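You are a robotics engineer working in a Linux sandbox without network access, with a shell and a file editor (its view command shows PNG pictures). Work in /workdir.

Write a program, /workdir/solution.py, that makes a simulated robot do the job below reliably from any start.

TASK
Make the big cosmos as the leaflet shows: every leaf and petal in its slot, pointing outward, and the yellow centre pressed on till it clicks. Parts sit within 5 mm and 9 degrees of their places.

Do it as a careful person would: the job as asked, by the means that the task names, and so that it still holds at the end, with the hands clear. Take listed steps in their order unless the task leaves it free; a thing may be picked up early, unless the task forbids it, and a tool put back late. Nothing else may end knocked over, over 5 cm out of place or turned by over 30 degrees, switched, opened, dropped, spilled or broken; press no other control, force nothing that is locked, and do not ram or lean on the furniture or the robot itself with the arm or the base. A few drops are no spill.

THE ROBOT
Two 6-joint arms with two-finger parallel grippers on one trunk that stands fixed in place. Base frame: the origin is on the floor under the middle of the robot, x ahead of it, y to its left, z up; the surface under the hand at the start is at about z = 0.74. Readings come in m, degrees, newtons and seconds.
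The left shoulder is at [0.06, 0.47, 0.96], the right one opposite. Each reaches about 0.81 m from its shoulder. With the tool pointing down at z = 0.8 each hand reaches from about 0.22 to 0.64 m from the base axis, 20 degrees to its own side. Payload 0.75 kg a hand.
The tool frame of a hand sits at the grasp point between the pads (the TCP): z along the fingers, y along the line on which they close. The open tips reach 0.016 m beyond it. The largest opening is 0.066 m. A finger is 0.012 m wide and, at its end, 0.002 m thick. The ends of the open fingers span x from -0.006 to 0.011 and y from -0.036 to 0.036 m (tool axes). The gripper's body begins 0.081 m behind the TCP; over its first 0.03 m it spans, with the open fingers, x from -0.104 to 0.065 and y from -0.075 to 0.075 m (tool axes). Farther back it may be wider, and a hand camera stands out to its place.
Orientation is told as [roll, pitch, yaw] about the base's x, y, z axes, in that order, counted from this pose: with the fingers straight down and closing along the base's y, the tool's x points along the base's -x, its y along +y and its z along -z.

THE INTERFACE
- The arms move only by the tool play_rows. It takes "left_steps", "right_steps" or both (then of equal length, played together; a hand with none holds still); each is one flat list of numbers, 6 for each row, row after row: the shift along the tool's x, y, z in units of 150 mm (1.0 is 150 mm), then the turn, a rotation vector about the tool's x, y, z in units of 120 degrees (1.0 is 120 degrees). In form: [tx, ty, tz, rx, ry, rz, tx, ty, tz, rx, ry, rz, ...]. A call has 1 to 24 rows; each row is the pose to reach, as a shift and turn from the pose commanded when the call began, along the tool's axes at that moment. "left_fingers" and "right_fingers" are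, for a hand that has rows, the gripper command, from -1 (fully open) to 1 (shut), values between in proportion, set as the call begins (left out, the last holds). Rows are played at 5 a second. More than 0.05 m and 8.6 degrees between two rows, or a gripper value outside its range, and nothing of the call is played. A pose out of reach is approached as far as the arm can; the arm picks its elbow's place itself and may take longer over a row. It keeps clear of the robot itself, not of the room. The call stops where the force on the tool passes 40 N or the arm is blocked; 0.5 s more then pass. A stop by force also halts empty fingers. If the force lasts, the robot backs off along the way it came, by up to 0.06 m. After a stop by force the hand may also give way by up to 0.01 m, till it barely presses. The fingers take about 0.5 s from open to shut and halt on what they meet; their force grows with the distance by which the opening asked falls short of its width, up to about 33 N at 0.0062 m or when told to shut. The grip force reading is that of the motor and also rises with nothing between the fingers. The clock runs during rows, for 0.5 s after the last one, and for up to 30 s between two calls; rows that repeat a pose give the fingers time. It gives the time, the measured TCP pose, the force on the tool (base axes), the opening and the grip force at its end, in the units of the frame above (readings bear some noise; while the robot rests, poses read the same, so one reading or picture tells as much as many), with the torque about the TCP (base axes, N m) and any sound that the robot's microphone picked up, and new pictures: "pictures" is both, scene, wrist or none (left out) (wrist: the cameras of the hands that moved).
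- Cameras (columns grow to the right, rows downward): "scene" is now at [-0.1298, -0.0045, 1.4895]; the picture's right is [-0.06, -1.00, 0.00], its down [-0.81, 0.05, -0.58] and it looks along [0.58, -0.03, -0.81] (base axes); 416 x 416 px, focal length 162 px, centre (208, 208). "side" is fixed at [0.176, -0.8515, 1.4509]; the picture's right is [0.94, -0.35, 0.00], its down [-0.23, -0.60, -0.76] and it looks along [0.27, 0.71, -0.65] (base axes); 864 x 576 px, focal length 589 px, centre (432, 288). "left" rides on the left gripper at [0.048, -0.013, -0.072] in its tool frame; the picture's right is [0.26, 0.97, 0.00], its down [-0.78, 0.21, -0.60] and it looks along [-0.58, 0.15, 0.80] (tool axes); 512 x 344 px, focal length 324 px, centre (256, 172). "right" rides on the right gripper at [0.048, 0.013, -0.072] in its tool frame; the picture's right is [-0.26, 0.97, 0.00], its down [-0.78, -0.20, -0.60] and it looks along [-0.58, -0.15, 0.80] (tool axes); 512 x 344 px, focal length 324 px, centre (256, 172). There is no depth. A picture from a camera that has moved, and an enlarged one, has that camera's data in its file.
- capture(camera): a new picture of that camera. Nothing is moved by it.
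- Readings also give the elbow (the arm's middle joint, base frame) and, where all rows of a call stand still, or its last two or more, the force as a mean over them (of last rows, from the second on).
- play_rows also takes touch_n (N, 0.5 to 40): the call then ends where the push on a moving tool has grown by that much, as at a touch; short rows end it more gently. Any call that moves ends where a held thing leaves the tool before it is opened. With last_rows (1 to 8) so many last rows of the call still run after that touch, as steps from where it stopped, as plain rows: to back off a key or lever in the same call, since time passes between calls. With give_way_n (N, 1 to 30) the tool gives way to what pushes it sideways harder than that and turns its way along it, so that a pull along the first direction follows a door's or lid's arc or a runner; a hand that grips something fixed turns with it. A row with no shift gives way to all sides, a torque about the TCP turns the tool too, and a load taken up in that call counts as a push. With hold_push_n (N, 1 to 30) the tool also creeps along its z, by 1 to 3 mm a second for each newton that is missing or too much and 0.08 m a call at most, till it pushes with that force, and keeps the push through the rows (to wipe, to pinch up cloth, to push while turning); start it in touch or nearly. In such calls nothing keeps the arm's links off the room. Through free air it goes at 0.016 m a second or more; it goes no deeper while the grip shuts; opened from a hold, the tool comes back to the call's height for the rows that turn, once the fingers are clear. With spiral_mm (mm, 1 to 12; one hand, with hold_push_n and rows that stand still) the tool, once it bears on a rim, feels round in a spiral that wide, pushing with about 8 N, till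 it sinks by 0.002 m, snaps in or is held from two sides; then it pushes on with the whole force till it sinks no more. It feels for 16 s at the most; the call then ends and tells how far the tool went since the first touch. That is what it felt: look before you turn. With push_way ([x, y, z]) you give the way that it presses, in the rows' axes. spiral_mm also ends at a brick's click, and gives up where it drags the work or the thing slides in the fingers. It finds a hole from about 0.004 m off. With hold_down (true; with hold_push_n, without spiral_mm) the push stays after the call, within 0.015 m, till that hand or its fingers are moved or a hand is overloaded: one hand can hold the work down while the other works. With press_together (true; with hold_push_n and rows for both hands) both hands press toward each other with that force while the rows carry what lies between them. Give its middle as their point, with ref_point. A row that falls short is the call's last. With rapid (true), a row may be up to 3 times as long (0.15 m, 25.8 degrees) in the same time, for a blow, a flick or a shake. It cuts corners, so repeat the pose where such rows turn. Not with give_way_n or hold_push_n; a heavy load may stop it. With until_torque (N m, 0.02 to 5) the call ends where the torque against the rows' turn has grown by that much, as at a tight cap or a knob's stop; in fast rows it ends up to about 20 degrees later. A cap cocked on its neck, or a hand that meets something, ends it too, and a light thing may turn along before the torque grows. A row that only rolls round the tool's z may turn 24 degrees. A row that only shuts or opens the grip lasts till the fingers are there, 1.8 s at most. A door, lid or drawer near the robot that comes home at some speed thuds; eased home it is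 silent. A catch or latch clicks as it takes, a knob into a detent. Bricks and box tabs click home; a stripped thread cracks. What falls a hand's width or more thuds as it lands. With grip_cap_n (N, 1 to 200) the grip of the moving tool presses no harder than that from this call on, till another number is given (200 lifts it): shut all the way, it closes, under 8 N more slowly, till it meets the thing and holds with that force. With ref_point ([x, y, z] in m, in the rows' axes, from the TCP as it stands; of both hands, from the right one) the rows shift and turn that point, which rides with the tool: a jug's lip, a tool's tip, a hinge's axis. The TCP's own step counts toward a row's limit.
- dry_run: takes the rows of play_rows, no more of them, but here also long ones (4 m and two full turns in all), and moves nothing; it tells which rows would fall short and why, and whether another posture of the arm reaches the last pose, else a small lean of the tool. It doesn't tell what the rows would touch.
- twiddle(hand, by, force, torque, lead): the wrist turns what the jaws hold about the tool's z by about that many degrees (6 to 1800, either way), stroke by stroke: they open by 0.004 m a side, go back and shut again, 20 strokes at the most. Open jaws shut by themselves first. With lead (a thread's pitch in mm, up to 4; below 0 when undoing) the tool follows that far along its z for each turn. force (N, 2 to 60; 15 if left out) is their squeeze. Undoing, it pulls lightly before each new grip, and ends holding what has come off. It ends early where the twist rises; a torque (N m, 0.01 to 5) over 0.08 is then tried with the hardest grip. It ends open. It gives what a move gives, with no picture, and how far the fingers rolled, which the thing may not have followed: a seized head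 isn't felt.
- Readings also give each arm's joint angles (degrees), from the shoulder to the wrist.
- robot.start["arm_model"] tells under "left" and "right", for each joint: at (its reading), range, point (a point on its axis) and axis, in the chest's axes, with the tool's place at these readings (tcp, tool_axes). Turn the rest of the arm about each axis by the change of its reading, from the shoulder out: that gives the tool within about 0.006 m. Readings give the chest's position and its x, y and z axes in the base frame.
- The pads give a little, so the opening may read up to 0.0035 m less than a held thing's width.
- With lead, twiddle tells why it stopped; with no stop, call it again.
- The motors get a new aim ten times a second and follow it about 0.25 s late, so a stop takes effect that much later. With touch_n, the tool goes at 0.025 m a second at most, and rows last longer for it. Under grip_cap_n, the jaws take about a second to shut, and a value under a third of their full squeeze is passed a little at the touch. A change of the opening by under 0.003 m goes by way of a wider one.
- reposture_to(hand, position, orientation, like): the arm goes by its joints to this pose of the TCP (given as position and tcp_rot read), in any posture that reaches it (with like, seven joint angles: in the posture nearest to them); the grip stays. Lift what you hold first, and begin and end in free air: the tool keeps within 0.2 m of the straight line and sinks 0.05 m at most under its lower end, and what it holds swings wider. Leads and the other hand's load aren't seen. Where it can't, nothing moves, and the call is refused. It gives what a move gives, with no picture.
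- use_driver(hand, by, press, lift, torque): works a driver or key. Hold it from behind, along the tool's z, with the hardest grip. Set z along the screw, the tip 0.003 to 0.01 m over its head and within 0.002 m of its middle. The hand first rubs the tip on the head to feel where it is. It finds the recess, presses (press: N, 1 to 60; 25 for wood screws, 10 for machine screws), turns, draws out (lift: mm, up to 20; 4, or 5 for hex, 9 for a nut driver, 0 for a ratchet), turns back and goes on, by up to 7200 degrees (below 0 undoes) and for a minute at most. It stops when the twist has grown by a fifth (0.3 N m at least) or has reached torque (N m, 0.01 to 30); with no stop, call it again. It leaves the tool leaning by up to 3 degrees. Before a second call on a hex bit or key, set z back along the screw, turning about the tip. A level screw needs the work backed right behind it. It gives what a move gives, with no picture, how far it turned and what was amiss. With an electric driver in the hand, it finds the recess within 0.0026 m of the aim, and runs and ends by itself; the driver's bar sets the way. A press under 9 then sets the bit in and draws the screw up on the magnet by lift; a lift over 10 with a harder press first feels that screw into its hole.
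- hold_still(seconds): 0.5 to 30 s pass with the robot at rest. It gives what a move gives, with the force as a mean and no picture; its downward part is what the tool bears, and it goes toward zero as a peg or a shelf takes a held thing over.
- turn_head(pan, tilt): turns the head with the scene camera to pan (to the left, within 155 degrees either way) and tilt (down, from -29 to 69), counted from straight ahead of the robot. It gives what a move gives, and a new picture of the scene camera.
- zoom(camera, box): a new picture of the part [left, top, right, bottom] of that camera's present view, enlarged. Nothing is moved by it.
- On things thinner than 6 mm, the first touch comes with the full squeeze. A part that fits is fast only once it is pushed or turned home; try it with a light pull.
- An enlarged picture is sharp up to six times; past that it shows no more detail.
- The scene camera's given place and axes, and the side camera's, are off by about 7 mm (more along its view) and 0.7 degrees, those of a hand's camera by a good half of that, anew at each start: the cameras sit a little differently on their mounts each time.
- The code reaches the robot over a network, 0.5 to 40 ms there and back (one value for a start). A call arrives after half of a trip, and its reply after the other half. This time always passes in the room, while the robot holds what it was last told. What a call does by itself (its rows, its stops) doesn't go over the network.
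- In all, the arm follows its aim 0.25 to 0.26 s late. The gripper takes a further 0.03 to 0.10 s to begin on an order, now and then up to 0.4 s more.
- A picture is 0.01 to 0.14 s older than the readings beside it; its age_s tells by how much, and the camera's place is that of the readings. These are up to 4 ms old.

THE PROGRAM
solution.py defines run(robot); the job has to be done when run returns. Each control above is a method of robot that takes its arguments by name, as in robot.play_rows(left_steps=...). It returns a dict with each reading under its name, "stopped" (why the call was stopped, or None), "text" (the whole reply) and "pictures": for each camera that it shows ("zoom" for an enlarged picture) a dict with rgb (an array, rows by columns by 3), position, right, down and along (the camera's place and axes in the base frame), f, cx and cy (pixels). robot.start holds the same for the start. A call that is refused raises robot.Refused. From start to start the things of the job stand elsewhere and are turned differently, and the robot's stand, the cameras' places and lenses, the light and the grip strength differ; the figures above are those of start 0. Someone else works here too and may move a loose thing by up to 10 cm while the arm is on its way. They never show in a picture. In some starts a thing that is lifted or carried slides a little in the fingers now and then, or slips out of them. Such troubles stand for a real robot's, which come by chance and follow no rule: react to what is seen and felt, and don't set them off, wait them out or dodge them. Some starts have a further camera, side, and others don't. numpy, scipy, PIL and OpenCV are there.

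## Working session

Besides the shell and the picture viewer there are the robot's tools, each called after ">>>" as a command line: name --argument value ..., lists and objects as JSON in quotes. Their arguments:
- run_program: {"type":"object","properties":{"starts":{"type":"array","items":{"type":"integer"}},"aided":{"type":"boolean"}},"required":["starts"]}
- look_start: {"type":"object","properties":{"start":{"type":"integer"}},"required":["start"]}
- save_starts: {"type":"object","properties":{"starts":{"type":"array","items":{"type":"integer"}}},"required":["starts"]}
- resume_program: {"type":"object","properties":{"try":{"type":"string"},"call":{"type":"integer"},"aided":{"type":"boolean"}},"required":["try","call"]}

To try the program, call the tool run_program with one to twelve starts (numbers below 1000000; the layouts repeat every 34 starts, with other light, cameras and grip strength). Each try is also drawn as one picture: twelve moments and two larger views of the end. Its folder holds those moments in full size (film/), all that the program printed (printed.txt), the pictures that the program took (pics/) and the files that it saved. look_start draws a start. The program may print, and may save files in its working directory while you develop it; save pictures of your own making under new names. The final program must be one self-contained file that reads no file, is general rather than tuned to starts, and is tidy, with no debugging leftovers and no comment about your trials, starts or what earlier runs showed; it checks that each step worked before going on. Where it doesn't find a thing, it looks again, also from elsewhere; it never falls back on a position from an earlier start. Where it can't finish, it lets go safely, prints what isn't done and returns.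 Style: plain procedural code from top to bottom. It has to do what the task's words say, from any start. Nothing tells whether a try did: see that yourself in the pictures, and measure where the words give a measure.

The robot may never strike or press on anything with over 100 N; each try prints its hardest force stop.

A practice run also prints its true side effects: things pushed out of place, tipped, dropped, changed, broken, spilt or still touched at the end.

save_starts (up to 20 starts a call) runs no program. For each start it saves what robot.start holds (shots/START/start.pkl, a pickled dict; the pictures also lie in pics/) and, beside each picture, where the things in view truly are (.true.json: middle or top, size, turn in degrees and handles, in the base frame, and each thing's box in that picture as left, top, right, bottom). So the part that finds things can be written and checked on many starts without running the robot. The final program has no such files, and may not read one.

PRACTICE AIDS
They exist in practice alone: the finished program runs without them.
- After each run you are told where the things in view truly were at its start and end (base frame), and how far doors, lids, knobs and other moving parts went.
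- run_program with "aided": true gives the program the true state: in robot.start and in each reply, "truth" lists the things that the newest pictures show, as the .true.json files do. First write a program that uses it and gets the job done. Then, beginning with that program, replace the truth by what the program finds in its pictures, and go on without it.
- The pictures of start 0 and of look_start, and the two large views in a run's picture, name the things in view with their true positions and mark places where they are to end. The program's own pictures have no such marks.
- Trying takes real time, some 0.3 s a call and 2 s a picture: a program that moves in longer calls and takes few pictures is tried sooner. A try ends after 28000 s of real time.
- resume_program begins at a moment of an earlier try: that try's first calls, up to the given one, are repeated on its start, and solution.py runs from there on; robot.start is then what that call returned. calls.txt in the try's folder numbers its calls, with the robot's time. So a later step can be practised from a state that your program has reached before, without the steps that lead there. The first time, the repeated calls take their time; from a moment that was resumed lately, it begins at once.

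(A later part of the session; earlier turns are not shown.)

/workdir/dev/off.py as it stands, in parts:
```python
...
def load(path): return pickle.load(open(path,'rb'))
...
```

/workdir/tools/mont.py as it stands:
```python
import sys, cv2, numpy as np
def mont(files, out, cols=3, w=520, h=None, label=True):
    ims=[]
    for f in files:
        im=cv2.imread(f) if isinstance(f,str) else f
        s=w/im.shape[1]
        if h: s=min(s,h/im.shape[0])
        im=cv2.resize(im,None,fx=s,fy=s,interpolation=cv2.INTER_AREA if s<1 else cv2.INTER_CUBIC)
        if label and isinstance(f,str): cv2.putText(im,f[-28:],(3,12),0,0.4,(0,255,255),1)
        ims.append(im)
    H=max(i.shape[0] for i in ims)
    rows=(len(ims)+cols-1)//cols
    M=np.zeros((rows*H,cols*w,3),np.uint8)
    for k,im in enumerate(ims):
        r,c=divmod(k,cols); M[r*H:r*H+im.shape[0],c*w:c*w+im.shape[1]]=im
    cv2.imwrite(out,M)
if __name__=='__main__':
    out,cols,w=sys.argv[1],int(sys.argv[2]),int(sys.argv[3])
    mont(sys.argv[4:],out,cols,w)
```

```bash
cd /workdir; cat mk.sh dev/trace.py dev/lim.py dev/off.py tools/res.py tools/brief.py tools/ex.py tools/sl.py tools/ed.py; ls runs | tail -20; df -h . | tail -1
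```

```text
#!/bin/bash
# usage: mk.sh experiment.py : builds solution.py from src + debug helpers + experiment
cd /workdir; cat src/*.py dev/dbg.py "$@" > solution.py; python -m py_compile solution.py


# ---- development tracing (not part of the final program)
import traceback
_T0 = time.time(); _OUT = open("dev.txt", "w"); _JOB = []; _LAST = []
def say(*a, end="\n"): print(*a, file=_OUT, end=end, flush=True)
def _simt(): return max(a.reply["time_s"] for a in _JOB[0].arms) if _JOB else 0
def snap(tag, view, sets):
    LOG.append(dict(tag=tag, jpg=cv2.imencode(".jpg", np.clip(view.rgb[..., ::-1], 0, 255).astype("u1"), [1, 88])[1],
                    px=[project(view, P).astype("f2") for P in sets], T=view.T, f=view.f, centre=view.centre, tool=view.tool,
                    raw=getattr(view, "name", None), clear=np.packbits(view.clear > .5)))
    LOG[-1]["clear"] = None
    return f"#{len(LOG) - 1}"
def _wrap(name, after=None, before=None):
    f = globals()[name]
    def g(*a, **k):
        c = before(*a, **k) if before else None
        r = f(*a, **k)
        if after: after(r, c, *a, **k)
        return r
    globals()[name] = g
_MET = {}; _FITS = []
_wrap("look", lambda r, c, *a: _LAST.append(r) or _LAST.__delitem__(slice(0, -2)))
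_wrap("fit_part", lambda r, c, *a, **k: _MET.update(part=r[1], P=r[0], kind=a[1]) or _FITS.append(r) or _FITS.__delitem__(slice(0, -4)))
_wrap("fit_stand", lambda r, c, *a, **k: _MET.update(stand=r[1], S=r[0]))
_wrap("track_stand", lambda r, c, *a, **k: _MET.update(track=r[1]))
_wrap("find_parts", lambda r, c, *a, **k: _MET.update(found=[round(s, 2) for _, s in r]))
def _head(text):
    say(f"\n[{time.time() - _T0:.0f}s/{_simt():.0f}] {text}", end=" ")
def _stock(r, c, job, view):
    _JOB[:] = [job]
    _head("SURVEY " + snap("survey", view, [carry(job.stand, stand_edges(job.filled, (inv(job.stand) @ view.T)[:3, 3])[0])] + [outline(view, p.kind, p.pose) for p in job.parts]))
    say("stand", (job.stand[:2, 3] / MM).round(), round(heading(job.stand) / DEG), " ".join(f"{p.kind[:2]}{p.score:.2f}" for p in job.parts), end="")
    for k in RIMS:
        if job.filled[k].any(): say(" in:", k[:2], (share(view, k, job.stand @ SEATS[k][job.filled[k]], INSIDE[k]) * 9.9).astype(int), end="")
    LOG[-1]["job"] = pickle.dumps({k: v for k, v in vars(job).items() if k not in ("robot", "arms", "failed", "fixed")})
_wrap("take_stock", _stock)
def _g(G): return f"{np.degrees(np.arctan2(-G[0, 2], -G[2, 2])):.0f}{'f' if G[1, 1] < 0 else ''}{(G @ shift(*PAD))[:3, 3] / MM}"
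_wrap("take", before=lambda job, p: _head(f"TAKE {p.arm.name} {p.part.kind} {(p.part.pose[:2, 3] / MM).round()} tilt{np.degrees(np.arccos(p.part.pose[2, 2])):.0f} grip {_g(GRIPS[p.part.kind].poses[p.grip])} askew{norm(gap(p.pose, GRIPS[p.part.kind].poses[p.grip])[3:]) / DEG:.0f} cost{p.cost:.2f} w{norm(wrist_of(p.arm, p.part.pose @ p.pose)):.3f}"))
_wrap("see_part", lambda r, c, job, arm, view, part: say("see", snap("see", _LAST[-1], [outline(_LAST[-1], part.kind, r)]), _MET["found"], show(gap(nudged(part.pose, arm.offset) @ HEAD, r @ HEAD)).round(), end=" "))
_wrap("follow_part", lambda r, c, arm, first, kind, T, *a: say("fol", snap("follow", _LAST[-1], [outline(_LAST[-1], kind, r)]), round(_MET["part"], 2), show(gap(T @ HEAD, r @ HEAD)).round(), end=" "))
_wrap("close_in", lambda r, c, arm, T: say("at", show(gap(reading(arm), T))[:3], end=" "))
_wrap("grip", lambda r, c, arm, o: o == 0 and say(f"shut{r / MM:.1f}", end=" "))
_wrap("see_held", lambda r, c, arm, view, loosely=False, with_tab=True: say("held", snap("held", view, [outline(view, arm.kind, view.tool @ arm.held)]), round(r, 2), _g(inv(arm.held)) if loosely else "", "d", show(gap(c, arm.held))[[0, 1, 2, 4]], LOG[-1].update(prior=c, held=arm.held, kind=arm.kind, opening=opening_of(arm), tint=arm.tint) or "", end=" "), lambda arm, *a, **k: arm.held)
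def _stand(r, c, job, arm, views, loosely=False):
    for v in views: n = snap("stand", v, [carry(_MET["S"], stand_edges(job.filled, (inv(_MET["S"]) @ v.T)[:3, 3])[0])] + ([outline(v, arm.kind, v.tool @ arm.held)] if arm.kind else []))
    say("stand", n, round(r, 2), f"tr{_MET['track']:.2f}" if loosely else "", show(gap(c, arm.stand))[[0, 1, 2, 5]], f"tw{arm.twist[3:] / DEG}" if loosely else "", end=" ")
_wrap("see_stand", _stand, lambda job, arm, *a, **k: stand_for(job, arm))
_wrap("set_down", lambda r, c, job, arm: say((job.parts[-1].pose[:3, 3] / MM).round(), round(heading(job.parts[-1].pose) / DEG), end=""), lambda job, arm: _head("SET DOWN"))
_wrap("slide_stand", before=lambda job: _head(f"SLIDE to {(job.goal[:2, 3] / MM).round()} {heading(job.goal) / DEG:.0f}"))
_wrap("insert", before=lambda job, arm, i, spin: _head(f"INSERT {arm.kind} {i} w{norm(wrist_of(arm, job.stand @ SEATS[arm.kind][i] @ spin @ inv(arm.held))):.3f}"))
def _push(arm, slot, n): _MET["slot"] = slot; say("\n    PUSH from", tab_at(arm, slot) / MM, _truth(arm, slot), end=" ")
def _truth(arm, slot, kind=None):
    if "truth" not in arm.reply: return ""
    tr = arm.robot.capture(camera="scene")["truth"]; S = [true_pose(t) for t in tr if t["name"] == "flower stand"]
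    P = [inv(S[0] @ slot) @ true_pose(t) for t in tr if S and KIND.get(t["name"]) == (kind or arm.kind)]
    return "T" + str(show(gap(np.eye(4), min(P, key=lambda T: norm(T[:3, 3]))))) if P else ""
_wrap("push_in", lambda r, c, arm, slot, n: say("=>", r, tab_at(arm, slot) / MM, _truth(arm, slot), end=" "), _push)
_wrap("sink_onto", lambda r, c, arm, *a: say("sunk", tab_at(arm, _MET["slot"]) / MM, f"{(arm.reply['time_s'] - c) / .7 - 1.3:.0f}x", end=" "), lambda arm, *a: arm.reply["time_s"])
_wrap("stands_proud", lambda r, c, job, arm, kind, i: say("SEAT", snap("seat", _LAST[-1], [outline(_LAST[-1], kind, _FITS[0][0])] + [outline(_LAST[-1], kind, max(_FITS, key=lambda t: t[1])[0])]), [round(f[1], 2) for f in _FITS], f"proud {r / MM:.1f}", _truth(arm, SEATS[kind][i], kind), end=""))
_wrap("press_on", lambda r, c, job, arm, slot: say("PRESS =>", r, tab_at(arm, slot) / MM, end=" "), lambda job, arm, slot: _MET.update(slot=slot))
_wrap("search", before=lambda job, kind: _head("SEARCH " + kind))
def _played(r, c, arm, aims, *a, **k):
    t = [l for l in arm.reply["text"].split("\n") if not l.startswith(("time_s", "left_", "right_", "chest", "head")) and "allow a turn" not in l]
    qa, qr = joints_for(arm, aims[-1]), joints_for(arm, told(arm))
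    if t or abs(qa - qr - SAG).max() > 3 * DEG: say("\n      [[", t, "aim", qa / DEG, "lag", (qa - qr) / DEG, "sag", arm.sag / DEG, "]]", end=" ")
_wrap("play", _played)
def _trouble(self, *a):
    Exception.__init__(self, *a)
    say("\n  !!", *a, _MET.get("found"), {k: round(v, 2) for k, v in _MET.items() if k in ("part", "stand", "track")}, snap("trouble", _LAST[-1], []) if _LAST else "", end="")
Trouble.__init__ = _trouble
_run = run
_step = step
LIMIT = dict(steps=999, secs=4000)
RESUME = {}
class _Counted:
    n = 0
    def __init__(self, robot): self.r = robot
    def __getattr__(self, name):
        f = getattr(self.r, name)
        if name in ("start", "Refused"): return f
        def g(**k):
            _Counted.n += 1
            return f(**k)
        return g
_STATES = {}
def _dump(job):
    import copy
    j = copy.copy(job); j.robot = None; j.fixed = None; j.arms = [copy.copy(a) for a in job.arms]
    j.cells = job.cells.astype("u1")
    j.failed = [Record(**{**vars(p), "arm": j.arms[int(p.arm.side < 0)]}) for p in job.failed]
    for a in j.arms: a.robot = None; a.reply = {k: v for k, v in a.reply.items() if k not in ("pictures", "arm_model")}
    import zlib
    _STATES[_Counted.n] = zlib.compress(pickle.dumps(j))
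def step(job):
    LIMIT["steps"] -= 1
    if LIMIT["steps"] < 0 or time.time() - _T0 > LIMIT["secs"] or phase_of(job) == LIMIT.get("phase"): raise SystemError("limit")
    _dump(job); say(f"  @{_Counted.n}", end="")
    _step(job)
def run(robot):
    robot = _Counted(robot)
    try:
        if RESUME:
            import zlib, base64
            key = min(RESUME, key=lambda k: abs(k[0] - robot.start["time_s"]) + 100 * norm(np.array(k[1]) - robot.start["left_position"]))
            _Counted.n = key[2]
            job = pickle.loads(zlib.decompress(base64.b64decode(RESUME[key]))); job.robot = robot; job.cells = job.cells.astype(int); job.fixed = heights_of(job.cells)
            for a in job.arms: a.robot = robot
            _JOB[:] = [job]; _head(f"RESUMED {key[2]}")
            work(job)
        else: _run(robot)
    except SystemError: pass
    except BaseException: say(traceback.format_exc()); raise
    finally: _head("END"); save(); pickle.dump(_STATES, open("states.pkl", "wb"))
LIMIT.update(secs=2600)
import glob,sys,json
sys.path.insert(0,'/workdir/tools')
from mont import mont
for f in sorted(glob.glob('/workdir/src/*.py'))+['/workdir/dev/dbg.py']: exec(compile(open(f).read(),f,'exec'))
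def load(path): return pickle.load(open(path,'rb'))
MOS=(0,1,2,5,6,7,9,11,13,15,16,18)
def mosaic(s):
    p=load(f'/workdir/runs/013_start{s}/log.pkl')[0]['picture']
    class R:
        k=0
        def zoom(self,**kw): self.k+=1; return {'pictures':{'zoom':{**p,'rgb':p['rgb'][:,416*self.k-416:416*self.k]}}}
    return scene_view(Record(robot=R(),boxes=[0]*4))
def truth(s):
    t=json.load(open(f'/workdir/shots/{s}/pics/000_scene.true.json')); return t['things'] if isinstance(t,dict) else t
def fake_job():
    arms=[Record(name=n,side=s,shoulder=np.array([.06,.47*s,.96]),kind=None,offset=np.zeros(3)) for n,s in (('left',1),('right',-1))]
    return Record(arms=arms,filled={k:np.zeros(len(v),bool) for k,v in SLOTS.items()},stand=None,parts=[],ghosts=[],cells=None,tumbled=False,goal=None)
def map_image(job,k=2):
    H=piled(job.fixed,[carry(job.stand,BASE)]+stand_pieces(job.stand,job.filled)+[q for p in job.parts for q in pieces_at(p.kind,p.pose)])
    im=cv2.applyColorMap(np.clip(((H-TABLE)/.16)**.6*255,0,255).astype('u1'),cv2.COLORMAP_TURBO); im[job.cells==VOID]=0
    return cv2.resize(im[::-1,::-1],None,fx=k,fy=k,interpolation=cv2.INTER_NEAREST)[25*k:-25*k,50*k:-50*k].copy()
def log_of(run): return pickle.load(open(glob.glob(f'/workdir/runs/{run}*/log.pkl')[0],'rb'))
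def rebuilt(L,i,opening=None):
    e=L[i]; rgb=cv2.imdecode(e['jpg'],1)[...,::-1]
    tint=e.get('tint')
    if tint is None:
        mount=inv(e['tool'])@e['T']; same=[h['tint'] for h in L if 'tint' in h and h['tool'] is not None and norm((inv(h['tool'])@h['T']-mount)[:3,3])<1e-4]
        tint=same[0] if same else tint_of(rgb)
    T=e['T']; v=make_view(dict(rgb=rgb,right=T[:3,0],down=T[:3,1],along=T[:3,2],position=T[:3,3],f=e['f'],cx=e['centre'][0],cy=e['centre'][1]),tint)
    v.rgb=rgb.astype('f4'); v.tool=e['tool']
    if v.tool is None: return v
    o=opening or e.get('opening',.066)
    return hide(v,[carry(v.tool,(FINGER+[0,o/2,0])*[1,s,1]) for s in (1,-1)],int(v.f/130))
def pose_from(e,kind,k=0):
    rim=RIMS[kind]; P=segments([(a,b,3) for half in (rim,rim*[1,-1,1]) for a,b in zip(half,half[1:])])[0]
    u=e['px'][k].astype('f8')[-len(P):]; K=np.array([[e['f'],0,e['centre'][0]],[0,e['f'],e['centre'][1]],[0,0,1.]])
    ok,r,t=cv2.solvePnP(P,u,K,None,flags=cv2.SOLVEPNP_SQPNP); r,t=cv2.solvePnPRefineLM(P,u,K,None,r,t)
    T=np.eye(4); T[:3,:3]=cv2.Rodrigues(r)[0]; T[:3,3]=t[:,0]; return e['T']@T
def job_at(run,i):
    job=Record(**pickle.loads(log_of(run)[i]['job'])); job.arms=fake_job().arms; job.failed=[]; job.fixed=heights_of(job.cells); return job
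import sys,glob,pickle,zlib,base64
# res.py RUN:CALL ... : writes dev/resume.py
out={}
for a in sys.argv[1:]:
    run,call=a.split(':'); S=pickle.load(open(glob.glob(f'/workdir/runs/{run}*/states.pkl')[0],'rb')); b=S[int(call)]
    j=pickle.loads(zlib.decompress(b)); r=max((x.reply for x in j.arms),key=lambda r:r['time_s'])
    out[(float(r['time_s']),tuple(map(float,r['left_position'])),int(call))]=base64.b64encode(b).decode()
open('/workdir/dev/resume.py','w').write('RESUME.update('+repr(out)+')\n')
import sys,glob,re
# brief.py run : one short line per try, plus troubles
for d in sorted(glob.glob(f'/workdir/runs/{sys.argv[1]}*')):
    try: t=open(d+'/dev.txt').read()
    except: print(d,'no log'); continue
    steps=re.split(r'\n(?=\[\d+s/)',t); o=[]
    for s in steps:
        m=re.match(r'\[(\d+)s/(\d+)\] (\w+) ?(\S*) ?(\S*)',s)
        if not m: continue
        k=m[3]; last=m
        c={'SURVEY':'V','SET':'d','SLIDE':'S','END':'.'}.get(k) or (m[4][0]+m[5][:2] if k=='TAKE' else 'I'+'x'*s.count('=> False') if k=='INSERT' else k)
        if k=='TAKE' and 'shut' not in s: c+='?'
        o.append(c+''.join('\n   !'+x[:70]+' '+y+'\n  ' for x,y in re.findall(r'!! ([^\[{]*).*?(#\d+)',s))+('~' if '[[ ["' in s or "[[ ['" in s else ''))
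    print(d.split('/')[-1],f'{last[1]}s/{last[2]}',' '.join(o))
    if 'Traceback' in t: print(t[t.index('Traceback'):][-900:])
import sys,re,glob
# ex.py RUN a b [width]: steps whose snapshot numbers lie in a..b, without the noise
t=open(glob.glob(f'/workdir/runs/{sys.argv[1]}*/dev.txt')[0]).read(); a,b=int(sys.argv[2]),int(sys.argv[3]); w=int(sys.argv[4]) if len(sys.argv)>4 else 900
t=re.sub(r"\n\s*\[\[ \['stops so far[^\]]*\] aim.*?\]\] ",' ',t)
t=re.sub(r"\n\s*\[\[ \['(\w+) hand out of reach.*?\((row \d+: )?(.{0,40}).*?\]\] ",r' <OOR \3>',t)
t=re.sub(r"\n\s*\[\[ (\[.*?\]) aim (\[.*?\]) lag (\[.*?\]).*?\]\] ",r' <\1 lag\3>',t).replace("'stops so far","'st")
t=re.sub(r' +',' ',t).replace('[ ','[').replace('. ',' ').replace('.]',']').replace(' ]',']').replace('-0 ','0 ').replace('-0]','0]')
last=0
for s in re.split(r'\n(?=\[\d+s/)',t):
    n=[int(x) for x in re.findall(r'#(\d+)',s)]
    if n: last=n[-1]
    if (n and n[-1]>=a and n[0]<=b) or (not n and a<=last<=b): print('\n'.join(l[:w] for l in s.split('\n')))
import sys,pickle,cv2,numpy as np,glob
sys.path.insert(0,'/workdir/tools')
from mont import mont
# usage: sl.py run selection(tags, numbers or a:b) cols width [x]
L=pickle.load(open(glob.glob(f'/workdir/runs/{sys.argv[1]}*/log.pkl')[0],'rb')); sel=sys.argv[2].split(','); ims=[]
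for i,e in enumerate(L):
    if any((':' in s and int(s.split(':')[0])<=i<int(s.split(':')[1])) or s==e['tag'] or s==str(i) for s in sel):
        im=cv2.imdecode(e['jpg'],1); k=int(sys.argv[4])/im.shape[1]; im=cv2.resize(im,None,fx=k,fy=k,interpolation=cv2.INTER_CUBIC)
        if len(sys.argv)<6:
            for P,c in zip(e['px'],[(255,0,0),(0,255,255),(0,0,255),(0,255,0),(255,255,0)]*9):
                for u in np.clip(np.nan_to_num(P.astype('f4'))*k,-9999,9999): cv2.circle(im,(int(u[0]),int(u[1])),1,c,-1)
        cv2.putText(im,f"{i} {e['tag']}",(4,18),0,.6,(0,255,255),2); ims.append(im)
mont(ims,'/workdir/tmp/a.png',int(sys.argv[3]),int(sys.argv[4]))
def sub(path, old, new, cnt=1):
    path='/workdir/'+path; s=open(path).read(); assert s.count(old)>=1,(path,old)
    assert cnt!=1 or s.count(old)==1,('many',path,old)
    open(path,'w').write(s.replace(old,new))
def redef(path, name, new):
    """replace top-level function name by new text"""
    import re
    path='/workdir/'+path; s=open(path).read(); a=s.index('\ndef '+name+'(')+1
    m=re.search(r'\n\n\n|\Z',s[a:]); b=a+m.start()
    tail=s[b:] if s[b:].strip() else '\n'
    open(path,'w').write((s[:a]+new.strip('\n')+tail) if new.strip() else s[:a].rstrip('\n')+tail)
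021_start1
021_start3
021_start5
022_start0
022_start1
022_start2
022_start3
022_start5
022_start6
023_start0
023_start1
023_start2
024_start0
024_start2
025_start0
025_start1
025_start10
025_start7
025_start8
025_start9
/dev/vda        252G  3.3G   78G   4% /
```

```bash
cd /workdir; cat dev/dbg.py; python tools/brief.py 025; cat dev/t_held.py; nproc; free -g
```

```text
import pickle, time
np.set_printoptions(precision=1, suppress=True, linewidth=170)
LOG = []
KIND = {"large petal": "large", "small petal": "small", "crepe leaf": "leaf"}
def show(step): return np.r_[step[:3] / MM, step[3:] / DEG].round(1)
def true_pose(t):
    if t["name"] == "flower stand": return shift(t["centre"][0], t["centre"][1], TABLE + STAND_H) @ turn("z", t["yaw"] * DEG)
    return shift(*t["centre"]) @ turn("z", t["yaw"] * DEG) @ turn("y", t["tilt"] * DEG) @ shift(-(t["size"][0] / 2 - HALF_X), 0, -t["size"][2] / 2)
def save(name="log.pkl"): pickle.dump(LOG, open(name, "wb"))
def paint(view, sets, k=1.5):
    im = cv2.resize(np.clip(view.rgb[..., ::-1], 0, 255).astype("u1"), None, fx=k, fy=k, interpolation=cv2.INTER_CUBIC)
    for P, c in zip(sets, [(255, 0, 0), (0, 255, 255), (0, 0, 255), (0, 255, 0), (255, 255, 0)] * 19):
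        for u in np.clip(project(view, P) * k, -9999, 9999): cv2.circle(im, (int(u[0]), int(u[1])), 1, c, -1)
    return im
def outline(view, kind, T): return carry(T, part_edges(kind, (inv(T) @ view.T)[:3, 3])[0])
025_start0 2624s/1736 V rsm d S V rle I rle I V lla d lsm d S V lla I lla Ixx d lla Ixxx lla Ix d V lla I lla I lla Ixxxxxxxx d lla I lla I lla Ix d lla I d V lla I d lla I lla Ixx d V lla I V rsm I rsm I lsm I rsm I rsm
   !the fingers missed the small part  #309
   V rsm? rsm d rsm d V lsm?
   !something is in the left hand's way  #324
  ~ V lsm?
   !something is in the left hand's way  #330
  ~ V lsm?
   !the small part was lost from sight  #333
   V lsm?
   !something is in the left hand's way  #338
  ~ V lsm?
   !the small part was lost from sight  #341
   V lsm~ d .
025_start1 2608s/1671 V S V rle I lle d lle I V lsm d lsm d S V lla I lla I lla I lla I lla I lla I lla I lla d V lla I V rsm I lsm I lsm I rsm d V rsm I
   !the stand is not where it was seen  #204
   V I
   !the stand is not where it was seen  #207
   V Ix
   !no small part can be taken as things stand  #220
   V S V rsm I V rce I
   !the stand is not where it was seen  #244
   V I
   !the stand is not where it was seen  #247
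   V I
   !the stand is not where it was seen  #250
   V I
   !the stand is not where it was seen  #253
   V I
   !the stand is not where it was seen  #256
   V I
   !the stand is not where it was seen  #259
   V I
   !the stand is not where it was seen  #262
   V I
   !the stand is not where it was seen  #265
   V d
   !the right arm was stopped: stopped in row 24 (right hand): the held th #267
   V rce I
   !the stand is not where it was seen  #274
   V I
   !the stand is not where it was seen  #277
   V I
   !the stand is not where it was seen  #280
   V I
   !the stand is not where it was seen  #283
   V I
   !the stand is not where it was seen  #286
   V I
   !the stand is not where it was seen  #289
   V d lce I
   !the stand is not where it was seen  #296
   V I
   !the stand is not where it was seen  #299
   V I
   !the stand is not where it was seen  #302
   V .
025_start10 2606s/1787 V S V rle?
   !something is in the right hand's way  #8
   V rle? rle d rle I rle d rle? rle?
   !the right arm was stopped: stopped in row 2 (right hand): the force on #40
  ~ V rle?~ rle?
   !the leaf part was lost from sight  #44
  ~ V rle?~ rle~ d~ rle~ I~ V rla?~ lla~ d~ rla~ d~ S~ V rla~ I~ lla~ I~ lla~ Ixxxx~ d~ lla~ d~ lla~ I~ rla
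   !the fingers missed the large part  #150
  ~ V rla~ I
   !no large part can be taken as things stand  #164
  ~ V S~ V lla~ Ix~ d~ lla~ I~ lla~ d~ rla~ d~ V rla~ I~ lla~ d~ rla?
   !the right arm did not get where it was sent  #223
  ~ V rla?
   !something is in the right hand's way  #229
  ~ V rla?
   !something is in the right hand's way  #235
  ~ V rla
   !the fingers missed the large part  #240
  ~ V rla?
   !something is in the right hand's way  #245
  ~ V rla?~ rla~ d~ rla~ Ixxxxxx
   !the large part is not in its slot  #285
  ~ V rla?
   !the large part was lost from sight  #288
  ~ V rla?
   !the large part was lost from sight  #291
  ~ V rla?
   !the large part was lost from sight  #294
  ~ V rla?
   !the large part was lost from sight  #297
  ~ V .
025_start7 2605s/1737 V S V rle I rle d rle I V rsm d rla? lla?
   !the stand is not where it was seen  #46
   V rla?
   !something is in the right hand's way  #51
  ~ V lla d rla I lla d rla I lla d rla I
   !the stand is not where it was seen  #95
   V I lla d rla I lla d rla I rla?
   !something is in the right hand's way  #140
   V lla d rla I lla d rla I
   !the right arm was stopped: stopped in row 9 (right hand): the held thi #168
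   V rla I
   !no large part can be taken as things stand  #182
   V S V lla d rla I d rla Ix V rsm I rsm I
   !the stand is not where it was seen  #230
   V I
   !the stand is not where it was seen  #233
   V I
   !the stand is not where it was seen  #236
   V Ix rsm I
   !the stand is not where it was seen  #254
   V I rsm?
   !the right arm was stopped: stopped in row 18 (right hand): the force o #265
  ~ V rsm~ I~ rsm~ d~ rsm?
   !the small part was lost from sight  #284
  ~ V
   !no small part can be taken as things stand  #286
   V S~ V rsm?
   !no small part can be taken as things stand  #292
  ~ V S
   !the stand is not where it was seen  #295
  ~ V
   !no small part can be taken as things stand  #297
   V S
   !the stand is not where it was seen  #300
  ~ V
   !no small part can be taken as things stand  #302
   V S
   !the stand is not where it was seen  #305
  ~ V
   !no small part can be taken as things stand  #307
   V .
025_start8 1297s/1025 V rle d S V rle I rle d rle?
   !the leaf part was lost from sight  #31
   V rle? rle? rle?
   !something is in the right hand's way  #39
  ~ V rle? rle?
   !the leaf part was lost from sight  #43
   V rle? rle? rle?
   !the right arm was stopped: stopped in row 1 (right hand): the force on #50
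  ~ V rle?~ rle?~ rle?
   !the right arm was stopped: stopped in row 2 (right hand): the force on #59
  ~ V rle?~ rle?~ rle?
   !the right arm was stopped: stopped in row 2 (right hand): the force on #68
  ~ V rle?~ rle?~ rle?
   !something is in the right hand's way  #76
  ~ V rle?~ rle?
   !the leaf part was lost from sight  #81
  ~ V rle?~ rle?~ rle?
   !the leaf part was lost from sight  #87
  ~ V rle?~ rle?~ rle?
   !the right arm was stopped: stopped in row 1 (right hand): the force on #96
  ~ V rle?~ rle?
   !the leaf part was lost from sight  #101
  ~ V rle?~ rle?~ rle?
   !the leaf part was lost from sight  #106
  ~ V rle?~ rle?~ rle?
   !something is in the right hand's way  #113
  ~ V rle?~ rle?~ rle?
   !the leaf part was lost from sight  #123
  ~ V rle?
   !the right arm did not get where it was sent  #125
  ~ V rle?
   !the right arm did not get where it was sent  #127
  
   !the right arm did not get where it was sent  #128
  
   !the right arm did not get where it was sent  #129
  
   !the right arm did not get where it was sent  #130
  
   !the right arm did not get where it was sent  #131
  
   !the right arm did not get where it was sent  #132
  
   !the right arm did not get where it was sent  #133
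  
   !the right arm did not get where it was sent  #134
  
   !the right arm did not get where it was sent  #135
  
   !the right arm did not get where it was sent  #136
  
   !the right arm did not get where it was sent  #137
  
   !the right arm did not get where it was sent  #138
  ~ .
025_start9 12s/0 .
exec(open('/workdir/dev/off.py').read())
C=load('/workdir/tmp/held_cases.pkl')
OFF={'large':(42.5,23.3),'small':(24.3,27.7)}
def truth_err(c):
    H=c['L'][0]['held']; e=c['L'][0]; eye=(inv(e['tool']@H)@e['T'])[:3,3]; los=-eye/norm(eye); t=c['t']; a,h=OFF[c['kind']]; p=t[4]*DEG
    cands=[t[:3]+np.array([h*(np.sin(p)-np.sin(p*f)),0,-a*(np.sin(p)-np.sin(p*f))]) for f in (1,0.5,0,-.5,-1)]
    E=[x-c['b'] for x in cands]; perp=np.array([los[2],0,-los[0]])
    k=min(range(5),key=lambda k:abs(E[k]@perp)+.15*norm(E[k])+.3*(k%4>0))
    return E[k],los,t[4]*(1,.5,0,-.5,-1)[k]
def prep(c):
    c['wide'],c['zoom']=rebuilt(c['L'],1),rebuilt(c['L'],2); c['e'],c['los'],c['p']=truth_err(c)
    return c
C=[prep(c) for c in C]; C=[c for c in C if norm(c['e'])<7]
def report(name,est):
    R=[]
    for c in C:
        H=c['L'][0]['held']; N,met=est(c); N=inv(c['wide'].tool)@N
        d=gap(np.eye(4),inv(H)@N); R.append([*(c['e']-d[:3]/MM),c['p']-d[4]/DEG,met])
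    R=np.array(R); out=name
    for kind in OFF:
        m=np.array([c['kind']==kind for c in C]); out+=f' | {kind} n{m.sum()} mean {R[m].mean(0).round(2)} sd {R[m].std(0).round(2)}'
    runs=sorted({c['run'] for c in C})
    print(out,'\n    x by run',np.array([np.mean([r[0] for r,c in zip(R,C) if c['run']==u]) for u in runs]).round(1)); return R
np.set_printoptions(precision=2)
room=spread_of((1,.3,1),(.6,2,.6))
def F(views,k=1,reaches=(2,1.2,.8,.5,.4)): return lambda c: fit_part([c[v] for v in views],c['kind'],c['wide'].tool@c['L'][0]['prior'],k*room,reaches)
if __name__=='__main__':
    report('as run',lambda c:(c['wide'].tool@c['L'][0]['held'],0))
    report('prior',lambda c:(c['wide'].tool@c['L'][0]['prior'],0))
    report('wide',F(['wide'])); report('zoom',F(['zoom'])); report('joint',F(['wide','zoom'])); report('joint x2.5',F(['wide','zoom'],2.5))
2
               total        used        free      shared  buff/cache   available
Mem:               3           0           3           0           0           3
Swap:              0           0           0
```

```bash
cd /workdir; python tools/sl.py 025_start1/ survey 1 1400; python - <<'E'
import pickle,glob
L=pickle.load(open('/workdir/runs/025_start1/log.pkl','rb'))
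print(len(L),[i for i,e in enumerate(L) if e['tag']=='survey'])
E
ls runs/025_start1 runs/025_start1/film
```

```text
304 [0, 3, 42, 53, 144, 157, 198, 205, 208, 221, 224, 237, 245, 248, 251, 254, 257, 260, 263, 266, 268, 275, 278, 281, 284, 287, 290, 297, 300, 303]
runs/025_start1:
calls.txt
dev.txt
film
film.png
log.pkl
pics
printed.txt
solution.py
states.pkl

runs/025_start1/film:
00_0s.png
01_131s.png
02_336s.png
03_512s.png
04_597s.png
05_728s.png
06_871s.png
07_1017s.png
08_1039s.png
09_1146s.png
10_1422s.png
11_1671s.pngTraceback (most recent call last):
  File "/workdir/tools/sl.py", line 5, in <module>
    L=pickle.load(open(glob.glob(f'/workdir/runs/{sys.argv[1]}*/log.pkl')[0],'rb')); sel=sys.argv[2].split(','); ims=[]
                       ~~~~~~~~~~~~~~~~~~~~~~~~~~~~~~~~~~~~~~~~~~~~~~~~~~^^^
IndexError: list index out of range
```

```bash
cd /workdir; sed -i "s#glob.glob(f'/workdir/runs/{sys.argv\[1\]}\*/log.pkl')\[0\]#sorted(glob.glob(f'/workdir/runs/{sys.argv[1]}*/log.pkl'))[0]#" tools/sl.py; sed -i "s#glob.glob(f'/workdir/runs/{sys.argv\[1\]}\*/dev.txt')\[0\]#sorted(glob.glob(f'/workdir/runs/{sys.argv[1]}*/dev.txt'))[0]#" tools/ex.py; sed -i "s#glob.glob(f'/workdir/runs/{run}\*/log.pkl')\[0\]#sorted(glob.glob(f'/workdir/runs/{run}*/log.pkl'))[0]#" dev/off.py;  sed -i "s#glob.glob(f'/workdir/runs/{run}\*/states.pkl')\[0\]#sorted(glob.glob(f'/workdir/runs/{run}*/states.pkl'))[0]#" tools/res.py; python tools/sl.py 025_start1 204,207,209:214,244,296 3 500; python tools/ex.py 025_start1 200 247 700
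```

```text
[1296s/925] TAKE right small [301 -350] tilt36 grip -34[-1.5 0 20] askew0 cost0.35 w0.277 see #199 [0.98] [3 0 3 6 1 4] fol #200 0.96 [-3 -1 -5 0 0 0] fol #201 0.94 [0 1 0 0 0 0] at [0.3 1 -0.1] shut10.6 held #202 0.88 -33[-3.7 -0.1 20.3] d [-0.8 0.2 1.4 -0.7] @669
[1327s/957] INSERT small 4 w0.582 held #203 0.66 d [0.2 0.2 -0.2 -0.1] 
 !! the stand is not where it was seen [0.98] {'stand': 0.4, 'part': 0.55, 'track': 0.99} #204
[1362s/970] SURVEY #205 stand [390 67] 62 sm0.93 ce0.76 in: la [5 8 9 9 7 7 7 8] in: sm [8 8 9] in: le [1 6] @678
[1362s/970] INSERT small 4 w0.583 held #206 0.72 d [-1 -0.5 1.7 -0.4] 
 !! the stand is not where it was seen [0.76, 0.59] {'stand': 0.49, 'part': 0.51, 'track': 1.12} #207
[1415s/994] SURVEY #208 stand [390 67] 62 sm0.94 ce0.77 in: la [5 8 9 9 7 7 7 8] in: sm [8 8 9] in: le [1 6] @688
[1415s/994] INSERT small 4 w0.582 held #209 0.75 d [-0.1 -0.1 0.3 -0.3] stand #210 0.63 tr1.12 [8.6 -0.9 4.6 -2.3] tw[-1.5 -0.5 1.3] held #211 0.88 d [1.5 0.5 -2.1 2.6] stand #213 0.27 [-3.1 -0.5 3.1 0.2] 
 PUSH from [0.6 0.8 4.6] T[3.4 -0.8 11.3 0.1 5 -2] sunk [-0.7 -2.2 -4.2] 7x => False [-0.4 1.8 -4.2] T[1.6 -1.4 1.9 0 2 -2] held #214 0.76 d [0.8 0 -0.3 1] stand #216 0.3 [-0.9 0.5 0.9 -0.4] 
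 PUSH from [0.6 -1.5 7.1] T[3.3 -3.7 12.9 0 2 -2] sunk [-0.7 -0.3 0.6] 3x held #217 0.48 d [-1.6 0 -0.4 -1.2] => True [-1.6 2.5 -13.3] T[-0.3 -0.7 -7.1 0.1 2 -3] stand #218 0.36 [0.1 0.9 -2.5 0] SEAT #219 [0.75, 0.31, 0.29, 0.22] proud -0.4 T[-0.2 -1.2 2.8 0 4 0] @727
 !! no small part can be taken as things stand [0.77, 0.61] {'stand': 0.36, 'part': 0.22, 'track': 1.12} #220
[1533s/1053] SURVEY #221 stand [390 67] 63 sm0.94 ce0.77 in: la [5 9 9 9 7 7 7 5] in: sm [9 8 9 9] in: le [1 6] @735
[1533s/1053] SLIDE to [419 75] -67 stand #222 1.0 tr1.01 [-2.9 -2.5 0.5 -0.2] tw[2.4 -1.3 0.6] stand #223 0.95 tr0.65 [-0.8 1.4 -0.4 0.2] tw[2.6 -0.5 0.5] at [-0.9 -0.2 -1] shut15.6 
[1602s/1091] SURVEY #224 stand [419 75] -65 sm0.93 ce0.79 in: la [8 7 8 7 9 7 9 6] in: sm [9 8 8 9] in: le [4 7] @754
[1604s/1091] TAKE right small [622 -213] tilt48 grip -34[-1.5 0 20] askew20 cost0.91 w0.581 see #225 [1.01, 0.54] [3 -3 6 -1 0 0] fol #226 0.9 [-3 0 -3 0 0 0] fol #227 0.88 [-1 1 0 0 0 0] at [-0.4 -0.6 -1.1] shut11.0 held #228 0.88 -34[-3.2 0 23.2] d [-0.1 -1 2.4 -0.4] @770
[1643s/1126] INSERT small 1 w0.581 held #229 0.71 d [0.5 0.3 -0.7 0.2] stand #230 0.82 tr0.70 [2.6 -1.6 2.5 -0.5] tw[2 0.2 0.3] held #231 0.82 d [0.4 0.1 -0.7 0.6] stand #233 0.71 [1.4 0 0.3 0] 
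 PUSH from [-2.6 0.9 9.5] T[-0.4 0 10 0 0 0] sunk [-2.2 0 0.1] 3x held #234 0.36 d [0 -0.4 -0.4 0.2] => True [-1.2 0.4 -11.9] T[0.1 0 -11.6 0 1 -1] stand #235 0.72 [-1.4 0.1 0.2 0] SEAT #236 [0.45, 0.39, 0.2, 0.21] proud 0.3 T[-0.4 -0.8 1.8 0 4 0]
[1707s/1153] SURVEY #237 stand [419 75] -66 ce0.77 in: la [8 6 4 6 8 7 9 7] in: sm [9 9 8 8 9] in: le [5 6] @799
[1709s/1153] TAKE right centre [460 -132] tilt0 grip 13f[-0.8 1.4 4] askew0 cost0.74 w0.516 see #238 [0.76] [4 3 -11 0 0 0] fol #239 1.0 [2 -3 9 1 1 0] fol #240 1.0 [0 0 0 0 0 0] fol #241 1.0 [0 0 0 0 0 0] at [-0.3 -0.2 0.8] shut36.9 held #242 1.0 13f[-1.1 1.8 3] d [0.4 -0.1 -0.3 0.2] @814
[1743s/1182] INSERT centre 0 w0.582 held #243 1.0 d [0.1 0 0.3 0.4] 
 !! the stand is not where it was seen [0.76] {'stand': 0.16, 'part': 1.0, 'track': 0.54} #244
[1774s/1194] SURVEY #245 stand [419 75] -66 in: la [9 6 4 6 8 7 9 7] in: sm [9 9 8 8 9] in: le [5 6] @823
[1774s/1194] INSERT centre 0 w0.580 held #246 1.0 d [0.1 0.1 -0.2 0.6] 
 !! the stand is not where it was seen [0.6] {'stand': 0.24, 'part': 1.0, 'track': 0.6} #247
```

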